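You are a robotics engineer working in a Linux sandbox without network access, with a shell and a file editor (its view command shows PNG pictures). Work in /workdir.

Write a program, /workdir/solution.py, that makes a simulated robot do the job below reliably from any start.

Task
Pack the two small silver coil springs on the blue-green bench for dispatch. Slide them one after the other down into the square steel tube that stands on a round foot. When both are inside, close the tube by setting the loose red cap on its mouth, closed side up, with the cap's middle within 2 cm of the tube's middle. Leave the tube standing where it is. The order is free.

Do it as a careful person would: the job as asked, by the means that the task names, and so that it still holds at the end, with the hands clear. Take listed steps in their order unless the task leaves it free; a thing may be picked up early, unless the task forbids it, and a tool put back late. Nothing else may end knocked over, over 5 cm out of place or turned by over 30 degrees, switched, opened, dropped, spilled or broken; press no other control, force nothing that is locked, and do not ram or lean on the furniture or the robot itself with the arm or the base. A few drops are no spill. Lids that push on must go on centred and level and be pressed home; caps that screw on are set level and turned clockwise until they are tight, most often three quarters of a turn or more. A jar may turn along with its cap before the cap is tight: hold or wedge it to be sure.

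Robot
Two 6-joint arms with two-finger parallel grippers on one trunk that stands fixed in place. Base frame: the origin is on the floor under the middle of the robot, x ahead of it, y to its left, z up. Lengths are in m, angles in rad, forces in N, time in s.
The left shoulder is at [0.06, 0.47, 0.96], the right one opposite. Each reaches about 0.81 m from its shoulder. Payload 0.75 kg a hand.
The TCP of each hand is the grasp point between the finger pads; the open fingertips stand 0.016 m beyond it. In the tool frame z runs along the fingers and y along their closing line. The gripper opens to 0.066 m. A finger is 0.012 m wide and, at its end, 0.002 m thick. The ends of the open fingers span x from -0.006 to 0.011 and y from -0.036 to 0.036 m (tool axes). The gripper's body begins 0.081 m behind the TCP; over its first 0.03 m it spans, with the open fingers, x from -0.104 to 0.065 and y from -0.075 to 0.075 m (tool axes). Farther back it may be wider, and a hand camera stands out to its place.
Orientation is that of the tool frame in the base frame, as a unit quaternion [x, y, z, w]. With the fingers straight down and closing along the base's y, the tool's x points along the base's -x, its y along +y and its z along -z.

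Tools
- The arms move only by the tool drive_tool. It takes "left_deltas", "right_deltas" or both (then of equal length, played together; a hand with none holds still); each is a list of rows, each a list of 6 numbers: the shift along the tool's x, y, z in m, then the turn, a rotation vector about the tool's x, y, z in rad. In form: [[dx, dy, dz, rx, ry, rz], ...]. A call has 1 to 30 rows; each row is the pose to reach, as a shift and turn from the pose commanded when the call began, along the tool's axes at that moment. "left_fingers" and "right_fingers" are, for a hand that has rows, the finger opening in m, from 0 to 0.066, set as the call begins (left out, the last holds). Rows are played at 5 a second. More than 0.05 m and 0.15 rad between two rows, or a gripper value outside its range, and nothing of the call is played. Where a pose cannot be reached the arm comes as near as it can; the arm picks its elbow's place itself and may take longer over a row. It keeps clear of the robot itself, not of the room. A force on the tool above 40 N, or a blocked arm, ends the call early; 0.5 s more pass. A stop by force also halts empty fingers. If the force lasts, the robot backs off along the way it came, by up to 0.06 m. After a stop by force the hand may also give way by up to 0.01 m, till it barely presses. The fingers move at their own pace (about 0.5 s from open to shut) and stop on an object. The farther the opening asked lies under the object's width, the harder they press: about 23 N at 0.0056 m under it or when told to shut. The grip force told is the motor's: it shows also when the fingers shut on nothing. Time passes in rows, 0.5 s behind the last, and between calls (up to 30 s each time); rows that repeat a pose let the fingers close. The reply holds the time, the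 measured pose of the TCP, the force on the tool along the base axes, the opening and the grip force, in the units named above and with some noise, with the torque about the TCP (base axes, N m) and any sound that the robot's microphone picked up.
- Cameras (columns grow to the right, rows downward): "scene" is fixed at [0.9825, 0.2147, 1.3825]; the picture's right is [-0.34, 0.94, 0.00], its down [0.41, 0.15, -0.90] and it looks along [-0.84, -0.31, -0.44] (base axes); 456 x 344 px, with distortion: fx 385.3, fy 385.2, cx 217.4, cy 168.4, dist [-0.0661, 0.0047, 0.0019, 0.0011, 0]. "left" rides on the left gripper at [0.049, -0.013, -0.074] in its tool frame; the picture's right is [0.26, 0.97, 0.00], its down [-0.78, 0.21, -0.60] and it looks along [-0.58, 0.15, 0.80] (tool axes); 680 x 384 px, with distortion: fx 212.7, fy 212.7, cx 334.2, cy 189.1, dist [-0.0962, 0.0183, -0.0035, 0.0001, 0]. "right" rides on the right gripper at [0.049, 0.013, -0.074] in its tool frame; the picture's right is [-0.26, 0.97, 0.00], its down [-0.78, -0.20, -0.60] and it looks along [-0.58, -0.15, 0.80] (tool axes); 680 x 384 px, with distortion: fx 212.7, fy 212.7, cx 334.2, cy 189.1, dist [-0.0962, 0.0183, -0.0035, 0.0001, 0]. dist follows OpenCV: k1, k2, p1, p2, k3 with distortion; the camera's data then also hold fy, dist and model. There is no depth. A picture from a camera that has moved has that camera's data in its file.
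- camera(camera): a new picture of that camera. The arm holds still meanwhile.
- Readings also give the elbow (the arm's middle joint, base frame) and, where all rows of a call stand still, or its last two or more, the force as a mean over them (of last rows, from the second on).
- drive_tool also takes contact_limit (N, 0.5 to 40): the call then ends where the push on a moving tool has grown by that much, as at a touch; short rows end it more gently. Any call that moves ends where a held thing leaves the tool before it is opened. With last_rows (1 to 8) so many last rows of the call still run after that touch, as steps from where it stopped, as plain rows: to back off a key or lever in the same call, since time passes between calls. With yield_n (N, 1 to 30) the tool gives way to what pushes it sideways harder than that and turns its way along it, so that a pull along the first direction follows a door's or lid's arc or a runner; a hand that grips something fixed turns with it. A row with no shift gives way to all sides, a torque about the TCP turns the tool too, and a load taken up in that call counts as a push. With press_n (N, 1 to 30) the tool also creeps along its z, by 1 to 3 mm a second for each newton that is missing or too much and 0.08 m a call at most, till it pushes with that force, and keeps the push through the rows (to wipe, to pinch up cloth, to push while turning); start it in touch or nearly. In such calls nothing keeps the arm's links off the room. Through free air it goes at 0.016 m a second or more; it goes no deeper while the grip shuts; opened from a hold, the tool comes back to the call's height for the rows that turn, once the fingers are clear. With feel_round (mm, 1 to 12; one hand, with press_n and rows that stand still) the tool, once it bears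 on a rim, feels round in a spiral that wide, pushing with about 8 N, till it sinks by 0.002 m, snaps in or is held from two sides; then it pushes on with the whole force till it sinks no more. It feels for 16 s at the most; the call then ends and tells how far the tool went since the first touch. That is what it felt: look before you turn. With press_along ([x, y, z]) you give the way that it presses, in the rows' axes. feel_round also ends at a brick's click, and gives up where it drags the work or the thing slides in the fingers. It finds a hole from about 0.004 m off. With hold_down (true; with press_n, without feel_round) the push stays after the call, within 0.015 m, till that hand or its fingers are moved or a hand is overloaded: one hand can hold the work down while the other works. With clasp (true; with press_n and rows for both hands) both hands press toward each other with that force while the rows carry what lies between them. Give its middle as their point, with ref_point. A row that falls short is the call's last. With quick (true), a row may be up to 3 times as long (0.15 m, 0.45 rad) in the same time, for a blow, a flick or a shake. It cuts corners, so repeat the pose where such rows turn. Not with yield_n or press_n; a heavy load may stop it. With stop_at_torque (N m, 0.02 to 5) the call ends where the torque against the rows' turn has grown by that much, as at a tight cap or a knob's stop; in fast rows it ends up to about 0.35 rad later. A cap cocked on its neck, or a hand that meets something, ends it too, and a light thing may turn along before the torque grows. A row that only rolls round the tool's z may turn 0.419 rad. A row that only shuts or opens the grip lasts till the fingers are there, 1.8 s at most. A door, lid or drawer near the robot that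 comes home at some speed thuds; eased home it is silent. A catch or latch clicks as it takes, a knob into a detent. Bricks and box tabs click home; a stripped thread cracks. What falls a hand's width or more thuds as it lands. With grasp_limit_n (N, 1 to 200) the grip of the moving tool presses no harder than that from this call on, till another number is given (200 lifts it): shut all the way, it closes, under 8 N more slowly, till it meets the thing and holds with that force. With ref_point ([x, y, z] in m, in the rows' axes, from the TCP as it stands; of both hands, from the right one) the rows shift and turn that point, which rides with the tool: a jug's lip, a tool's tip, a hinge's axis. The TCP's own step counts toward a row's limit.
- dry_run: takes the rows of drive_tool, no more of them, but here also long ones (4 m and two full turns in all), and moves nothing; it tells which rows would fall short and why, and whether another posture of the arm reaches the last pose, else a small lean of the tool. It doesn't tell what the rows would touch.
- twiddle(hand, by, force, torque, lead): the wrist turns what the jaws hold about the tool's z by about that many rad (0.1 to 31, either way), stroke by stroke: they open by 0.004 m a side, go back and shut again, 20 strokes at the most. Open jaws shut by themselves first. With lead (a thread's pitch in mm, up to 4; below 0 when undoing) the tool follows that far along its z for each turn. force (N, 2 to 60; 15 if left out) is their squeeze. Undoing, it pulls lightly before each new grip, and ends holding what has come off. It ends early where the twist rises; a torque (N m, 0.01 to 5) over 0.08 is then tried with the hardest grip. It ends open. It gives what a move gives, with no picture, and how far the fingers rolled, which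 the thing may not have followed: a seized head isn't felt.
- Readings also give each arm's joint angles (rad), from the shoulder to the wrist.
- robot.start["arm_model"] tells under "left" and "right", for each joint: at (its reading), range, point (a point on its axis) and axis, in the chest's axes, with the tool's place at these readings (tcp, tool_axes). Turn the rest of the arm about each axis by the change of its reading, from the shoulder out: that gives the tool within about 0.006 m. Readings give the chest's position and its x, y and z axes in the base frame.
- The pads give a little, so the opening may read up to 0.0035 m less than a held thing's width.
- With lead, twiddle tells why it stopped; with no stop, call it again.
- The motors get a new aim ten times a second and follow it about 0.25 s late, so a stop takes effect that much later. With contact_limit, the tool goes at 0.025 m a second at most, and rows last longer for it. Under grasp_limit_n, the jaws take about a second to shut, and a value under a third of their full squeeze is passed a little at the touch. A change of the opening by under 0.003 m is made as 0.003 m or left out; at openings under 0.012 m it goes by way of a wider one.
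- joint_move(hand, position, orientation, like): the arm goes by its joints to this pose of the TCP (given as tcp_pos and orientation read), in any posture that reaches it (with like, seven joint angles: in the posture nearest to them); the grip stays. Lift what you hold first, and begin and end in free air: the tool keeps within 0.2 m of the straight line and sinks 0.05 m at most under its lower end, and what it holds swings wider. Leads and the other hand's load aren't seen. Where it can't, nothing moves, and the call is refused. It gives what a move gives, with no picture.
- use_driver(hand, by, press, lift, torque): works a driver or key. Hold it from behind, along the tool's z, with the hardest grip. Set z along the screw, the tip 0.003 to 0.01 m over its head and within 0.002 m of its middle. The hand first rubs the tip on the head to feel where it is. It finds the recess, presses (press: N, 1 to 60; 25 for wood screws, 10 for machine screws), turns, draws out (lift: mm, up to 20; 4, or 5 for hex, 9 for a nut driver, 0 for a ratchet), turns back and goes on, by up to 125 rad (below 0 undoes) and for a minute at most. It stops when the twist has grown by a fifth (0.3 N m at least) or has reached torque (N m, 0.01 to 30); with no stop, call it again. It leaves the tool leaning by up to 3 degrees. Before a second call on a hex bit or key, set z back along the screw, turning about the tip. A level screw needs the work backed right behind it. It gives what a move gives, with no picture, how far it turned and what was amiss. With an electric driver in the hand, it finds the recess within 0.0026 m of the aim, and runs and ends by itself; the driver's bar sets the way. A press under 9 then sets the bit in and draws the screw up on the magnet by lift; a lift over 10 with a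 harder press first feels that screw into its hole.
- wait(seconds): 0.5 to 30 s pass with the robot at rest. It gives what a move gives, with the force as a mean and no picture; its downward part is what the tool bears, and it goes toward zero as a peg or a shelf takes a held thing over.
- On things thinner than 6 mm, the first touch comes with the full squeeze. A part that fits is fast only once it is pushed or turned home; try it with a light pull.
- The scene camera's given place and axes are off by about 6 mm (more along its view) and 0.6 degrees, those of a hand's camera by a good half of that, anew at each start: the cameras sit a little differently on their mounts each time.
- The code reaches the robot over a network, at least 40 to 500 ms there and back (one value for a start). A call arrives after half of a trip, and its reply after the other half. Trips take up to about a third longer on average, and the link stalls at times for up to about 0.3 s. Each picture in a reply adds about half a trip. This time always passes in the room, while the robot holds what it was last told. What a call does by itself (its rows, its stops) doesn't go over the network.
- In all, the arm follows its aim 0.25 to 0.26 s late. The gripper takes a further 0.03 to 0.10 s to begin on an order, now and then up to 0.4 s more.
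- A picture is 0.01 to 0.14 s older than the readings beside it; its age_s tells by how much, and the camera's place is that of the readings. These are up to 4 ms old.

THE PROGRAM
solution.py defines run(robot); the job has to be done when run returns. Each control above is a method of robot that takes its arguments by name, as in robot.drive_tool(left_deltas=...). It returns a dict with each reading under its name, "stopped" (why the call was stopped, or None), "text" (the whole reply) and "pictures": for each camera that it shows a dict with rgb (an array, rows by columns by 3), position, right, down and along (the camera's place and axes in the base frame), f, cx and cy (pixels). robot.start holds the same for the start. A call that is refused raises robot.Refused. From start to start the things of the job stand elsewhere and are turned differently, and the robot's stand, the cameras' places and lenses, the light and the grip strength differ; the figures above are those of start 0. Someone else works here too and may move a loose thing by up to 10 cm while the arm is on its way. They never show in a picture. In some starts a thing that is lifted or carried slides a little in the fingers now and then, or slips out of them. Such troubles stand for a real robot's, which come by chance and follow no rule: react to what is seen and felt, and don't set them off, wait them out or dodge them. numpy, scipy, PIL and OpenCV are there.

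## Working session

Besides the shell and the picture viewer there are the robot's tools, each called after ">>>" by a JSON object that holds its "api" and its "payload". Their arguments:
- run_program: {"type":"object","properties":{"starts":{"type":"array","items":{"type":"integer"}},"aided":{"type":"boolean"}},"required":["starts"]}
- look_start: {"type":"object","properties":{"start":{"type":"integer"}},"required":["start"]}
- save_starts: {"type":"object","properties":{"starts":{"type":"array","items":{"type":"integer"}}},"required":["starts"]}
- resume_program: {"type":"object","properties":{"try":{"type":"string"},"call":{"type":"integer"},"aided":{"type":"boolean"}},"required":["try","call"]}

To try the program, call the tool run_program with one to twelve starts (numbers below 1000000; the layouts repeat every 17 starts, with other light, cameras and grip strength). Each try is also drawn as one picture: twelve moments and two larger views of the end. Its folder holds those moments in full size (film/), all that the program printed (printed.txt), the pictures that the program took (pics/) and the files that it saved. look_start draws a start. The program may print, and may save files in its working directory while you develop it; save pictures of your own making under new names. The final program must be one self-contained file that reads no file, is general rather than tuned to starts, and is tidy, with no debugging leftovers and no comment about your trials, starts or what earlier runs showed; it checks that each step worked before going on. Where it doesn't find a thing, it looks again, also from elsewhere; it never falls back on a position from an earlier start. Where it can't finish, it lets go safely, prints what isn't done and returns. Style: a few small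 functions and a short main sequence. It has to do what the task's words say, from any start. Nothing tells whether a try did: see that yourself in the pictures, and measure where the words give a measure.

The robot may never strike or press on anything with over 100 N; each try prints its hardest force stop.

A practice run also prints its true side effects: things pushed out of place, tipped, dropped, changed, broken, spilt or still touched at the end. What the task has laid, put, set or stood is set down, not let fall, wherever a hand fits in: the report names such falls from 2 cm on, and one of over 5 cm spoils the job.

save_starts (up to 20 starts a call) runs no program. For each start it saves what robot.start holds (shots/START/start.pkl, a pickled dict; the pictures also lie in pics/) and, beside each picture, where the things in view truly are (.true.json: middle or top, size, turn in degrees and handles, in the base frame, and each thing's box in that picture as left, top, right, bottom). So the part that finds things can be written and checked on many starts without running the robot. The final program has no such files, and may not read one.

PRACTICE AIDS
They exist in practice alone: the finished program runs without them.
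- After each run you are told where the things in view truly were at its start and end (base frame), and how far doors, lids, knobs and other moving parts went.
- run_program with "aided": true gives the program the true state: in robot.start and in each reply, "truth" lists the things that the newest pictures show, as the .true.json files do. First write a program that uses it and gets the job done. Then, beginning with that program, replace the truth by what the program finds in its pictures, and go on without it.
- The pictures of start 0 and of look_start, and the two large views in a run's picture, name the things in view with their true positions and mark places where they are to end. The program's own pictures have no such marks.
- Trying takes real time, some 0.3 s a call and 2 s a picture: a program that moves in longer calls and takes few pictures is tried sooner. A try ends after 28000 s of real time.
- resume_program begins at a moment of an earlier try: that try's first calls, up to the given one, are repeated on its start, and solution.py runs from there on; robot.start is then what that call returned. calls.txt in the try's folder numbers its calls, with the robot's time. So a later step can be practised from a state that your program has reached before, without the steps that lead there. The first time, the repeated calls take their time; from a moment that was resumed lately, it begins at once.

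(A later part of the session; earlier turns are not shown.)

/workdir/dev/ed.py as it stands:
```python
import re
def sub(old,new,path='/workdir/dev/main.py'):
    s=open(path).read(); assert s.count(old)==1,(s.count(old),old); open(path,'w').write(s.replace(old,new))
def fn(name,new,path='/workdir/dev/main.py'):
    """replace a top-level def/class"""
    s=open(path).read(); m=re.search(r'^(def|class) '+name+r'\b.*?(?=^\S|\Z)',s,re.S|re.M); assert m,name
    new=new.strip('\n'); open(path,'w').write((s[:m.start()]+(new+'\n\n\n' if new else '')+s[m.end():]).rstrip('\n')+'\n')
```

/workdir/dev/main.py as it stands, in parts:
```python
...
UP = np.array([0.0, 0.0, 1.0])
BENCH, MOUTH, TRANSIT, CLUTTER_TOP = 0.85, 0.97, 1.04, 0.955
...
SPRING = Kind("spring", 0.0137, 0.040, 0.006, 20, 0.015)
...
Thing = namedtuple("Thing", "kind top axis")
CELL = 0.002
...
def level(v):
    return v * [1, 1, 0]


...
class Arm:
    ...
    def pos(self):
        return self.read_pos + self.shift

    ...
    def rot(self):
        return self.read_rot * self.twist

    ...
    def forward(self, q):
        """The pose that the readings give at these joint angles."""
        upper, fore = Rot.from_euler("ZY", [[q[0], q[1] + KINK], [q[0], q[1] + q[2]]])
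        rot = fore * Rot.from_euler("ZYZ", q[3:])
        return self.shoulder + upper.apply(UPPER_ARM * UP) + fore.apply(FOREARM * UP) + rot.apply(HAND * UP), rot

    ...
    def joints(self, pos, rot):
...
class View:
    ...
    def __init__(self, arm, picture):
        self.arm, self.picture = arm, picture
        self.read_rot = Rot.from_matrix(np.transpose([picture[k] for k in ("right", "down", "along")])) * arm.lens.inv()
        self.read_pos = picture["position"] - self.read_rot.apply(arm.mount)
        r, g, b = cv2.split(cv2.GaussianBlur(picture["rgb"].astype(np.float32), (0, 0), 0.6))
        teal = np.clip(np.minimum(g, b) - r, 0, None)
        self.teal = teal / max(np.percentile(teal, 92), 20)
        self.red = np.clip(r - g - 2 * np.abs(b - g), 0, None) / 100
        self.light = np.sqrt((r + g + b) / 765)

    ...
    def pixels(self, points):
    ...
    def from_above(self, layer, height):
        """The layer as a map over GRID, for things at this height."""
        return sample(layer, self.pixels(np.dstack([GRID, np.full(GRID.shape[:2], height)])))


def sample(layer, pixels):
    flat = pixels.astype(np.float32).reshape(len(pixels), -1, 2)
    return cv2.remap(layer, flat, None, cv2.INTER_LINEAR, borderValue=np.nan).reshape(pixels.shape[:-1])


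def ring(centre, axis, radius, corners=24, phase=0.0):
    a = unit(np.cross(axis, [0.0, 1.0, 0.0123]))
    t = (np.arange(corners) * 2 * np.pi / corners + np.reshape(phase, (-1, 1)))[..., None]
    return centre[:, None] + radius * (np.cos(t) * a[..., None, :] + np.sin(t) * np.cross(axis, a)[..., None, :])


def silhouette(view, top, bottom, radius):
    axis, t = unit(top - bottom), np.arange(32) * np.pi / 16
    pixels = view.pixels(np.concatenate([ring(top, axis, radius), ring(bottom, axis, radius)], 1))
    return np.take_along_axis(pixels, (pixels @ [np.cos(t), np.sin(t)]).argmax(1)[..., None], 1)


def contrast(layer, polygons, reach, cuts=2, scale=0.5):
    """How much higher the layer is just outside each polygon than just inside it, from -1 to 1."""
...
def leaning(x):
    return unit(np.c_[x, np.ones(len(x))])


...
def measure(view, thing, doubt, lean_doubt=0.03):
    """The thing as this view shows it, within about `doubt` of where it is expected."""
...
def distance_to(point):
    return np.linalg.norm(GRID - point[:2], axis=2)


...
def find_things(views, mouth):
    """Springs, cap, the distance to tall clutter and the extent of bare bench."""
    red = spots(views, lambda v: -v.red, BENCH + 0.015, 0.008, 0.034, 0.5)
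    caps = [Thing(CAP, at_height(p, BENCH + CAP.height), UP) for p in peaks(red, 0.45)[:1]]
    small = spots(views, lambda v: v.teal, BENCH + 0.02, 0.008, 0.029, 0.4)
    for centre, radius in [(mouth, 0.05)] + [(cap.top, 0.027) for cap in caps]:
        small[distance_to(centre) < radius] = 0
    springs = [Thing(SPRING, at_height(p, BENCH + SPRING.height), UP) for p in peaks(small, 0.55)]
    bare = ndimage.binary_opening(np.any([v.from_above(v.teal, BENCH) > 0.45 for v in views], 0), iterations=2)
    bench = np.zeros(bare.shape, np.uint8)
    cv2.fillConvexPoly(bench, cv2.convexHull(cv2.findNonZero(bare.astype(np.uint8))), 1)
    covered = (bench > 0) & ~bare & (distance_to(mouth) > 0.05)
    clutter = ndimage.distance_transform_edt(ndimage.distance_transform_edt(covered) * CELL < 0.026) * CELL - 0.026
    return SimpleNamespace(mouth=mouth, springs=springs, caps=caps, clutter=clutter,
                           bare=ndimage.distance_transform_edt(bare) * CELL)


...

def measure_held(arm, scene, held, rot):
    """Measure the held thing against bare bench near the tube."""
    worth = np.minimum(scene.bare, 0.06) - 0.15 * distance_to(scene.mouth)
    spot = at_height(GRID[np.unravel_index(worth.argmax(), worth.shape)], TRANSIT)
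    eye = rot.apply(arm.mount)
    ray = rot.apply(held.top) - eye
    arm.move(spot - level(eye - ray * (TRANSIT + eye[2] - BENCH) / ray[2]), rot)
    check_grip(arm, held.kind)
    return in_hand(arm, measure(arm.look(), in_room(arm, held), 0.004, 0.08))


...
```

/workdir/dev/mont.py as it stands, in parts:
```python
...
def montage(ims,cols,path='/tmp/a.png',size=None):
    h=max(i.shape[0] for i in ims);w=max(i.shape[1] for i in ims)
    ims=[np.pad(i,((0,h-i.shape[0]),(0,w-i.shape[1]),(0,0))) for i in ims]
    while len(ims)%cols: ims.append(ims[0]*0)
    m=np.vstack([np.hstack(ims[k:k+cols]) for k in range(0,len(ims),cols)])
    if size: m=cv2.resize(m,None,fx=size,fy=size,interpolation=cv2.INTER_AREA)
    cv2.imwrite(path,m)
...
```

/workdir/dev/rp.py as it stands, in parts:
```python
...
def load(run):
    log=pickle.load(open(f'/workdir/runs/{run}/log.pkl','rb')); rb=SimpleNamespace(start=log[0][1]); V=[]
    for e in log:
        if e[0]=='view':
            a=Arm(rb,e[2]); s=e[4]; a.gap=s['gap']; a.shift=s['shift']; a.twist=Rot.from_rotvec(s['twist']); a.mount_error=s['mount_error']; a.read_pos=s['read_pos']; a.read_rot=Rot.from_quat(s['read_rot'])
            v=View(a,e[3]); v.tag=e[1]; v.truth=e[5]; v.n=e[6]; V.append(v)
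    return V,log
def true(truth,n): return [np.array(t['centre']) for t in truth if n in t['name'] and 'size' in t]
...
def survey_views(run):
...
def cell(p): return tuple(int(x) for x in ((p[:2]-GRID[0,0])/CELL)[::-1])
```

```bash
cd /workdir; python3 - <<'E'
import sys; sys.path[:0]=['dev']
from ed import *
sub("max(np.percentile(teal, 92), 20)","max(np.percentile(teal, 98), 20)")
sub('''    bare = ndimage.binary_opening(np.any([v.from_above(v.teal, BENCH) > 0.45 for v in views], 0), iterations=2)
    bench = np.zeros(bare.shape, np.uint8)
    cv2.fillConvexPoly(bench, cv2.convexHull(cv2.findNonZero(bare.astype(np.uint8))), 1)
    covered = (bench > 0) & ~bare & (distance_to(mouth) > 0.05)
    clutter = ndimage.distance_transform_edt(ndimage.distance_transform_edt(covered) * CELL < 0.026) * CELL - 0.026
    return SimpleNamespace(mouth=mouth, springs=springs, caps=caps, clutter=clutter,
                           bare=ndimage.distance_transform_edt(bare) * CELL)
''','''    return SimpleNamespace(mouth=mouth, springs=springs, caps=caps, **map_bench(views, mouth))


def depth_in(mask):
    return ndimage.distance_transform_edt(mask) * CELL


def map_bench(views, mouth):
    """Maps of how far each place is from the end of the bare bench and from tall clutter."""
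    second, best = np.sort([np.nan_to_num(v.from_above(v.teal, BENCH)) for v in views], 0)[-2:]
    parts = ndimage.label(depth_in(second > 0.5) > 0.025)[0]
    core = parts == np.bincount(parts.ravel())[1:].argmax() + 1
    hull = cv2.fillConvexPoly(np.zeros(core.shape, np.uint8), cv2.convexHull(cv2.findNonZero(np.uint8(core))), 1)
    bench = depth_in(hull == 0) < 0.025
    bare = bench & (best + second > 0.9)
    covered = bench & ~bare & (distance_to(mouth) > 0.05)
    return dict(bare=depth_in(bare), clutter=depth_in(depth_in(covered) < 0.026) - 0.030)
''')
sub('"""Springs, cap, the distance to tall clutter and the extent of bare bench."""','"""What is on the bench."""')
E
cat > dev/t2.py <<'E'
import sys; sys.path[:0]=['dev']
from rp import *
ims=[]
for r in sys.argv[1:]:
    S,m,sp,cap=survey_views(r); s=find_things(S,m)
    t=np.sort([np.nan_to_num(v.from_above(v.teal,BENCH)) for v in S],0)[-2:].mean(0)
    im=np.dstack([np.clip(t*200,0,255)*(s.bare>0),np.clip(t*200,0,255),np.where(s.clutter<0,200,0)]).astype(np.uint8)
    for p in sp+[cap,m]: cv2.circle(im,cell(p),2,(0,255,255),-1)
    for d in([.025,.19,0],[.14,.19,0]): cv2.circle(im,cell(cap+d),25,(0,255,255),1)
    for i,x in enumerate(s.springs[:4]): cv2.circle(im,cell(x.top),8,(255,255,255) if i<2 else (0,0,255),1)
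    ims.append(lab(im[::-1,::-1],r))
montage(ims,4)
E
python3 dev/t2.py 008_start{0,1,2,3,4,5,6,7}; python3 - <<'E'
import sys; sys.path[:0]=['dev']
from rp import *
for r in(0,1,3,4,5,7):
    V,log=load(f'008_start{r}')
    for v in V:
        if v.tag=='measure_held':
            print(r,v.n,[(t['tilt'],np.round((np.array(t['centre'])-v.arm.pos)*1000)) for t in v.truth if 'size' in t and 1<t['centre'][2]<1.1 and 'wire' not in t['name']],'pitch %.0f'%np.degrees(np.arccos(-v.arm.rot.apply(UP)[2])),[e[1][-38:] for e in log if e[0]=='note' and f'fit {v.n} ' in e[1]])
        if v.tag=='place' and v.arm.gap>0.06:
            m=[e[1] for e in log if e[0]=='note' and f'fit {v.n} ' in e[1]][0]; x=np.array(m.replace(']','').split('[')[1].split(),float)/1000
            L=np.concatenate([sample(v.light,v.pixels(ring(x[None],UP,q,48)))[0] for q in np.arange(.002,.0135,.001)])
            print('    inside',np.percentile(L,[50,90,97])*100,'bench %.0f'%(100*np.median(v.light[v.teal>.6])))
E
```

```text
0 45 [(1, array([  2.,  -2., -10.]))] pitch 41 ['.08 [ 464.2 -102.4 1053.2] [ 0.4 -0.3]']
1 45 [(1, array([  2.,   3., -20.]))] pitch 29 ['.36 [ 453.2  115.5 1044.9] [ 0.1 -0.4]']
    inside [30.5 36.1 39.6] bench 72
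3 44 [(1, array([  2.,  -8., -22.]))] pitch 35 ['.42 [ 453.4 -131.6 1045.7] [-2.8 -2.9]']
    inside [24.3 31.1 36.6] bench 65
3 76 [(1, array([  3.,  -8., -18.]))] pitch 36 ['.20 [ 451.1 -128.  1055.4] [-1.  -0.2]']
    inside [20.1 33.  42.2] bench 64
3 107 [(1, array([  3.,  -9., -20.]))] pitch 36 ['.72 [ 431.4  -36.1 1046.7] [-3.5  1.6]']
    inside [66.7 68.2 69.1] bench 69
4 43 [(1, array([ -1.,   3., -19.]))] pitch 36 ['.44 [ 388.8  -84.6 1051.4] [-0.3 -0.9]']
    inside [19.5 24.8 30.1] bench 60
4 75 [(1, array([ 0., -1., -9.]))] pitch 50 ['.71 [ 387.3 -131.7 1056.7] [ 2.8 -9. ]']
5 43 [(1, array([ -1.,  -6., -17.]))] pitch 38 [' 1.06 [ 501.5   -6.  1052.4] [0.5 3.1]']
    inside [30.8 38.3 40.2] bench 72
5 75 [(1, array([-4.,  4., -5.]))] pitch 41 ['.89 [ 508.2 -142.6 1055.7] [-1.   0.5]']
7 43 [(1, array([  5.,  -8., -13.]))] pitch 32 ['.42 [ 524.7   47.6 1046.1] [ 0.7 -1.1]']
    inside [54.8 91.  98. ] bench 83
7 73 [(1, array([  4.,  -7., -13.]))] pitch 42 [' 1.40 [ 499.1   60.5 1051.5] [0.1 2.3]']
```

View /tmp/a.png

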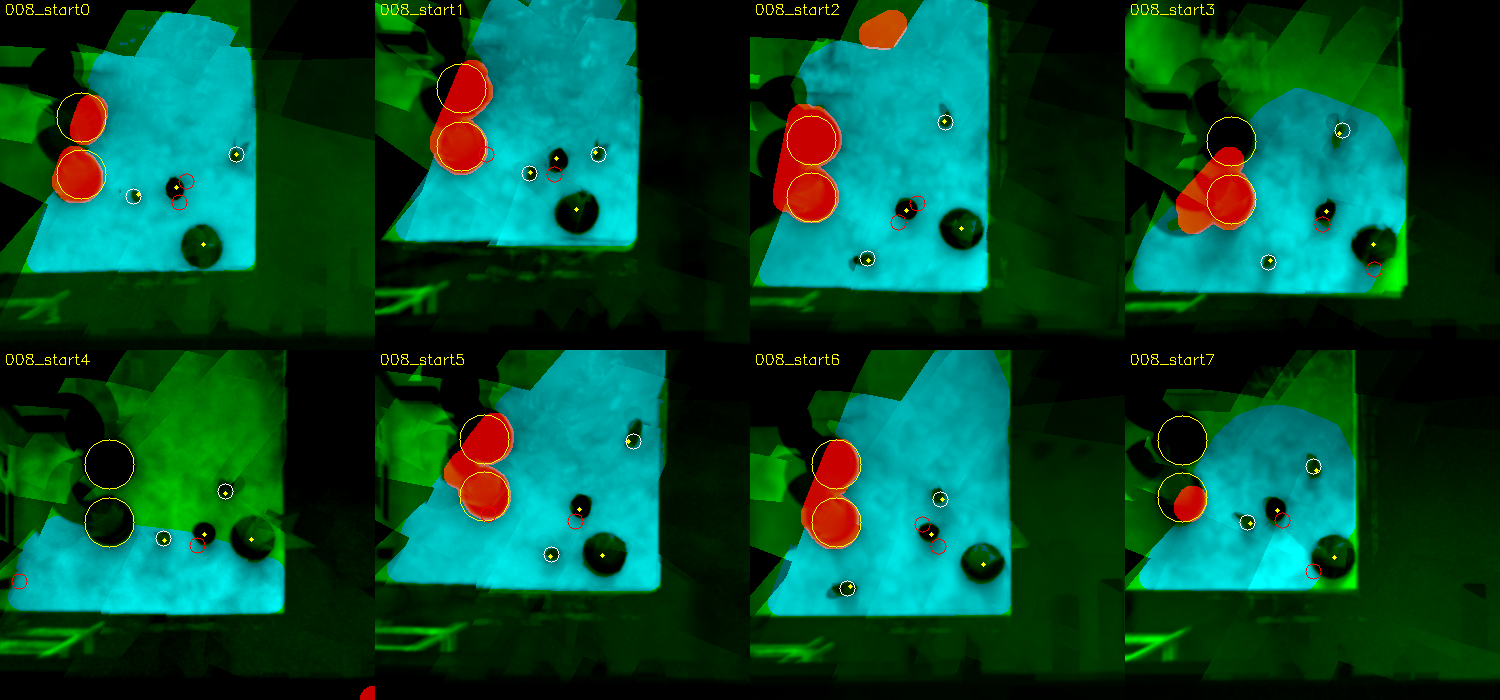

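```bash
cd /workdir; python3 - <<'E'
import sys; sys.path[:0]=['dev']
from ed import *
sub('''    parts = ndimage.label(depth_in(second > 0.5) > 0.025)[0]
    core = parts == np.bincount(parts.ravel())[1:].argmax() + 1
    hull = cv2.fillConvexPoly(np.zeros(core.shape, np.uint8), cv2.convexHull(cv2.findNonZero(np.uint8(core))), 1)
    bench = depth_in(hull == 0) < 0.025
    bare = bench & (best + second > 0.9)
''','''    wide = np.uint8(depth_in(best > 0.5) > 0.02)
    bench = depth_in(cv2.fillConvexPoly(wide, cv2.convexHull(cv2.findNonZero(wide)), 1) == 0) < 0.02
    bare = bench & ((best > 0.65) | (second > 0.4))
''')
E
python3 dev/t2.py 008_start{0,1,2,3,4,5,6,7}
cat > dev/t3.py <<'E'
import sys; sys.path[:0]=['dev']
from rp import *
def variant(wt,wh,wb,wi,wj):
    def f(view,kind,top,axis,reach):
        rings=(0.0025,kind.radius,wt),(0.0025,0.0103,-wi),(0.0375,kind.radius,wb),(0.0375,0.0103,-wj)
        s=sum(w*contrast(view.teal,view.pixels(ring(top-d*axis,axis,r)),reach,1) for d,r,w in rings if w)
        return s+(wh*contrast(view.teal,silhouette(view,top-.0025*axis,top-.0375*axis,kind.radius),reach) if wh else 0)
    return f
D=[]
for r in(0,1,3,4,5,7):
    V,log=load(f'008_start{r}')
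    for v in V:
        m=[e[1] for e in log if e[0]=='note' and f'fit {v.n} ' in e[1] and ' measure ' in e[1]]
        if m and v.tag in('measure_held','pick') and np.nanmax(v.red[130:200,300:370])<.5:
            x=np.array(m[0].replace(']','').split('[')[1].split(),float)/1000
            if v.arm.pos[2]-x[2]<0.02: D.append((r,v,x))
print([(r,v.n,v.tag[0]) for r,v,x in D])
for w in[(1,0,.3,.4,.7),(.6,.6,0,.4,.7),(.7,.5,.3,.5,1)]:
    main.thing_score=variant(*w); o=[]
    for r,v,x in D:
        t=measure(v,Thing(SPRING,x+[.001,-.001,.001],UP),0.004,0.08); o.append(np.r_[np.degrees(t.axis[:2]),(t.top-x)[2]*1000])
    o=np.array(o); print(w); print(o.T)
E
python3 dev/t3.py
```

```text
[(0, 37, 'p'), (0, 45, 'm'), (1, 37, 'p'), (1, 45, 'm'), (1, 75, 'p'), (3, 37, 'p'), (3, 44, 'm'), (3, 68, 'p'), (3, 76, 'm'), (4, 37, 'p'), (4, 43, 'm'), (4, 69, 'p'), (4, 75, 'm'), (5, 37, 'p'), (5, 65, 'p'), (5, 67, 'p'), (5, 75, 'm'), (7, 37, 'p'), (7, 43, 'm'), (7, 68, 'p'), (7, 73, 'm')]
(1, 0, 0.3, 0.4, 0.7)
[[ 1.1  0.4  0.7  0.   1.1 -1.1 -2.6 -0.2 -1.  -0.5 -0.3 -0.7  1.5  0.7 -3.7 -4.4 -0.9  1.2  0.7  0.1  0.4]
 [-2.5 -0.3 -0.2 -0.4  0.3 -2.5 -2.9 -1.1 -0.2  0.7 -1.   2.3 -0.   2.3 -4.3 -4.8  0.7 -0.9 -1.   2.7  1.5]
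 [ 0.   0.1  0.   0.2 -0.   0.   0.1 -0.   0.1 -0.   0.   4.2  2.2 -0.   0.   0.   0.  -0.   0.   0.   0.6]]
(0.6, 0.6, 0, 0.4, 0.7)
[[ 2.2  0.7  0.8  0.   1.1 -1.  -2.6  0.5 -1.  -0.6 -0.4 -0.5  1.6  0.9 -4.  -4.7 -0.6  1.2  0.6 -0.2  0.4]
 [-4.2 -0.1 -0.  -0.3  0.4 -2.6 -3.2 -2.2 -0.2  0.7 -1.1  2.2 -0.2  2.5 -4.5 -4.9  0.8 -0.3 -0.8  3.   1.6]
 [-0.  -0.4 -0.2 -0.  -0.3 -0.1 -0.5 -0.1 -0.3 -0.2 -0.3  4.4  1.9 -0.1  0.2 -0.  -0.1 -0.3 -0.1  0.   0.4]]
(0.7, 0.5, 0.3, 0.5, 1)
[[ 2.3  0.5  0.8 -0.   1.1 -1.2 -2.6 -0.1 -1.  -0.6 -0.3 -0.5  1.7  0.8 -4.  -4.8 -0.6  1.3  0.6 -0.   0.4]
 [-3.9 -0.3 -0.1 -0.4  0.4 -2.6 -3.1 -1.7 -0.1  0.6 -1.1  2.2 -0.1  2.4 -4.5 -5.1  0.8 -0.6 -0.9  3.   1.6]
 [-0.  -0.1 -0.1  0.4 -0.2 -0.1 -0.2 -0.2 -0.  -0.1 -0.1  4.4  2.1 -0.1  0.1 -0.1 -0.1 -0.1  0.1 -0.   0.5]]
```

View /tmp/a.png

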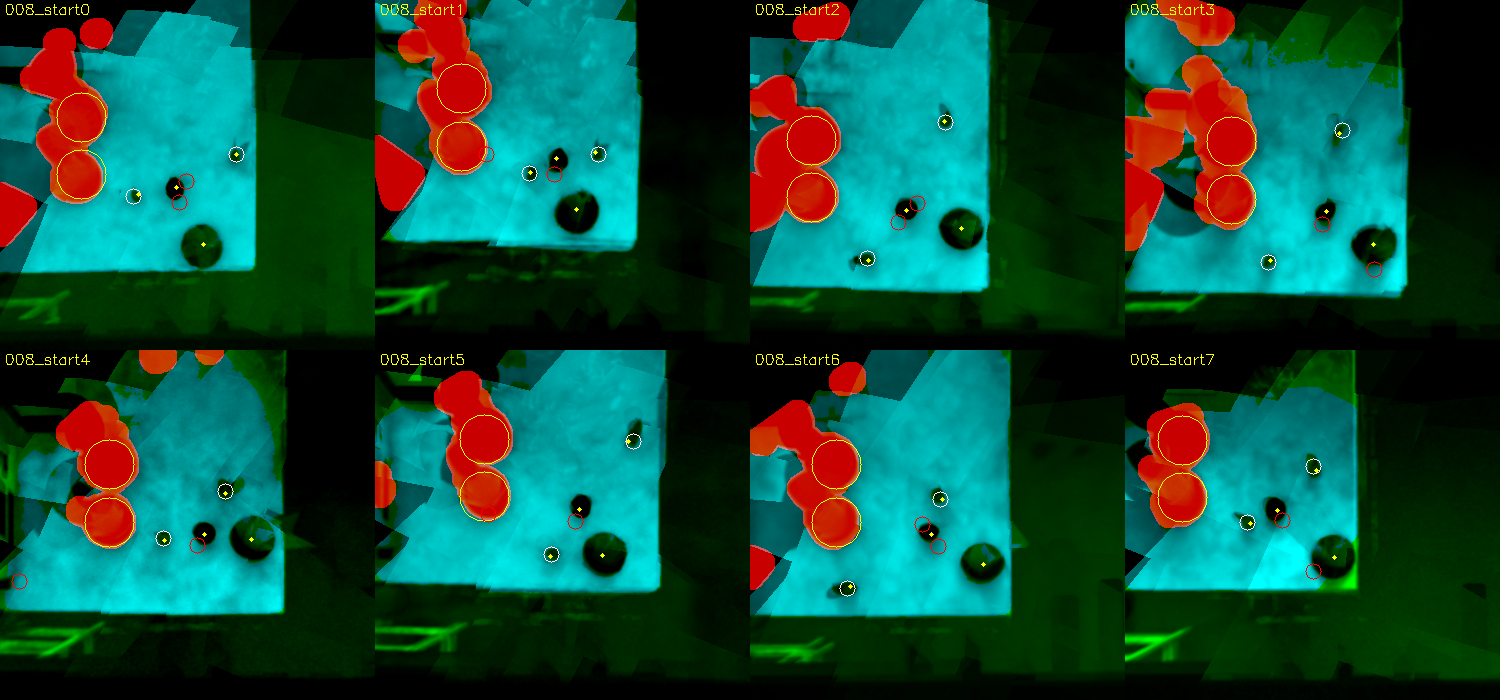

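```bash
cd /workdir; cat > dev/t4.py <<'E'
import sys; sys.path[:0]=['dev']
from rp import *
from scipy.optimize import least_squares
def obs(run):
    V,log=load(run); O={'left':[],'right':[]}
    for v in V:
        m=[e[1] for e in log if e[0]=='note' and f'fit {v.n} ' in e[1] and 'finger' not in e[1]]
        if not m or v.tag=='measure_held': continue
        i=log.index([e for e in log if e[0]=='note' and e[1]==m[0]][0]); a=v.arm
        if any('finger' in e[1] and f'fit {v.n} ' in e[1] for e in log if e[0]=='note'): continue
        parts=m[0].replace(']','').split('['); sc=float(parts[0].split()[-1]); x=np.array(parts[1].split(),float)/1000; l=np.radians(np.array(parts[2].split(),float))[-2:]
        if sc<0.55: continue
        tube='tube' in parts[0].split()[-2]
        C=[p+.06*UP for p in true(v.truth,'pot')] if tube else [p+.02*UP for p in true(v.truth,'spring')]+[p+.011*UP for p in true(v.truth,'lid')]
        if not C: continue
        c=min(C,key=lambda p:np.linalg.norm(p-x)); R=v.read_rot*a.twist; eye=v.read_pos+a.shift+R.apply(a.mount+a.mount_error)
        lean=(tube and sc>.9 and np.linalg.norm(level(x-a.pos))>.06) or (not tube and abs(c[2]-.89)<.003)
        a.shift=np.zeros(3); a.twist=Rot.identity()
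        O[a.side].append((a,a.joints(v.read_pos,v.read_rot),R.inv().apply(x-eye),R.inv().apply(leaning(l[None])[0]),c,lean,v.n))
    return O
for run in sys.argv[1:]:
  for s,O in obs(run).items():
    if len(O)<6: continue
    def res(z,mode):
        r=[]
        for a,q,x,ax,c,lean,n in O:
            if mode==0: p,R=a.forward(q+z[:6])
            elif mode==1: p,R=a.forward(q); R=R*Rot.from_rotvec(z[:3]); p=p+z[3:6]
            r.append(np.r_[(p+R.apply(a.mount+z[6:9]+x)-c)*1000,np.degrees(R.apply(ax)[:2])*lean])
        return np.array(r)
    for mode in(0,1):
        f=least_squares(lambda z:np.r_[res(z,mode).ravel(),z[:6]/.05,z[6:9]/.004],np.zeros(9),loss='soft_l1'); r=res(f.x,mode)
        print(run,s,len(O),['joint','twist'][mode],'rms',np.sqrt((r**2).mean(0)),'max',np.abs(r).max(0),np.degrees(f.x[:6]) if mode==0 else '',f.x[6:]*1000)
E
python3 dev/t4.py 008_start{1,3,4,5,7} 007_start{0,3}
```

```text
008_start1 left 8 joint rms [0.5 0.4 1.9 0.3 0.4] max [0.8 0.7 5.  0.6 0.8] [-1.9  0.7 -0.3  4.2 -1.2  5.6] [-4.6  1.5  1. ]
008_start1 left 8 twist rms [0.7 1.2 2.3 0.4 0.2] max [1.2 2.4 4.5 0.7 0.4]  [ 1.6 -0.3 -0.2]
008_start3 left 8 joint rms [1.  0.5 1.7 0.2 0.6] max [2.5 1.  4.1 0.4 1.3] [-0.7  0.3 -0.1  3.2  0.6  3.1] [ 5.2 -0.2 -0.3]
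008_start3 left 8 twist rms [2.2 1.  3.9 0.9 0.7] max [5.  2.3 8.1 2.  2.1]  [2.1 7.3 6.4]
008_start3 right 14 joint rms [0.4 0.6 1.9 0.7 0.9] max [0.8 1.2 4.1 1.5 2. ] [-1.   0.2  0.2  2.8  0.8 -2.2] [  4.3   4.1 -12.2]
008_start3 right 14 twist rms [0.9 2.1 3.2 0.5 1. ] max [2.1 4.8 7.6 0.9 3.1]  [ 1.  10.9  0.7]
008_start4 right 12 joint rms [0.5 0.5 1.6 1.8 4.6] max [ 1.1  1.2  2.8  4.9 11.3] [-0.3 -0.2  1.   0.9 -1.  -0.6] [  7.6  -1.7 -10.9]
008_start4 right 12 twist rms [0.6 1.2 2.4 1.8 3.7] max [1.4 3.2 4.6 5.1 9.5]  [ 2.3 -1.4 -7.6]
008_start5 left 8 joint rms [0.2 0.4 0.9 0.3 0.4] max [0.4 0.7 1.5 0.5 0.9] [-0.6 -0.6  0.7  1.5 -0.8  1.2] [ 1.9 -1.  -0.2]
008_start5 left 8 twist rms [0.5 0.6 2.8 0.5 0.5] max [1.2 1.  4.6 1.2 0.9]  [0.8 2.6 0.1]
008_start5 right 6 joint rms [1.8 1.7 1.  2.8 3.3] max [3.8 3.  2.  4.2 5. ] [ 1.  -0.2  1.  -0.5 -1.9 -0.7] [  2.    7.3 -13.1]
008_start5 right 6 twist rms [3.4 1.6 2.  0.8 3.1] max [5.7 2.9 3.5 1.5 5.4]  [-9.8  6.6 -3.2]
008_start7 left 12 joint rms [1.  0.7 1.8 0.8 1.1] max [2.6 2.1 4.4 1.4 2.6] [ 0.3 -0.3 -0.1 -0.8  0.9 -2.3] [-0.6  5.6  4.2]
008_start7 left 12 twist rms [1.4 0.4 1.9 0.7 1. ] max [3.5 1.1 4.3 1.2 2.3]  [-0.3  1.9  3.2]
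007_start0 left 11 joint rms [0.7 0.6 1.2 2.8 3.8] max [1.6 1.4 2.1 6.4 9.2] [-0.3  0.1  0.9 -1.1 -2.4  1.1] [  6.3   1.2 -11.7]
007_start0 left 11 twist rms [0.6 0.4 2.5 2.5 3.7] max [1.2 0.8 4.7 6.1 9.1]  [ 5.4  2.7 -9.2]
007_start3 right 14 joint rms [0.5 0.5 1.9 0.4 0.7] max [1.2 1.  4.6 1.2 1.4] [-1.  -0.2 -0.   2.6  1.1 -1.7] [ 0.9  2.9 -8.2]
007_start3 right 14 twist rms [1.5 2.2 2.5 0.5 0.9] max [3.1 4.2 7.3 1.4 2.8]  [-0.5 11.1  3.4]
```

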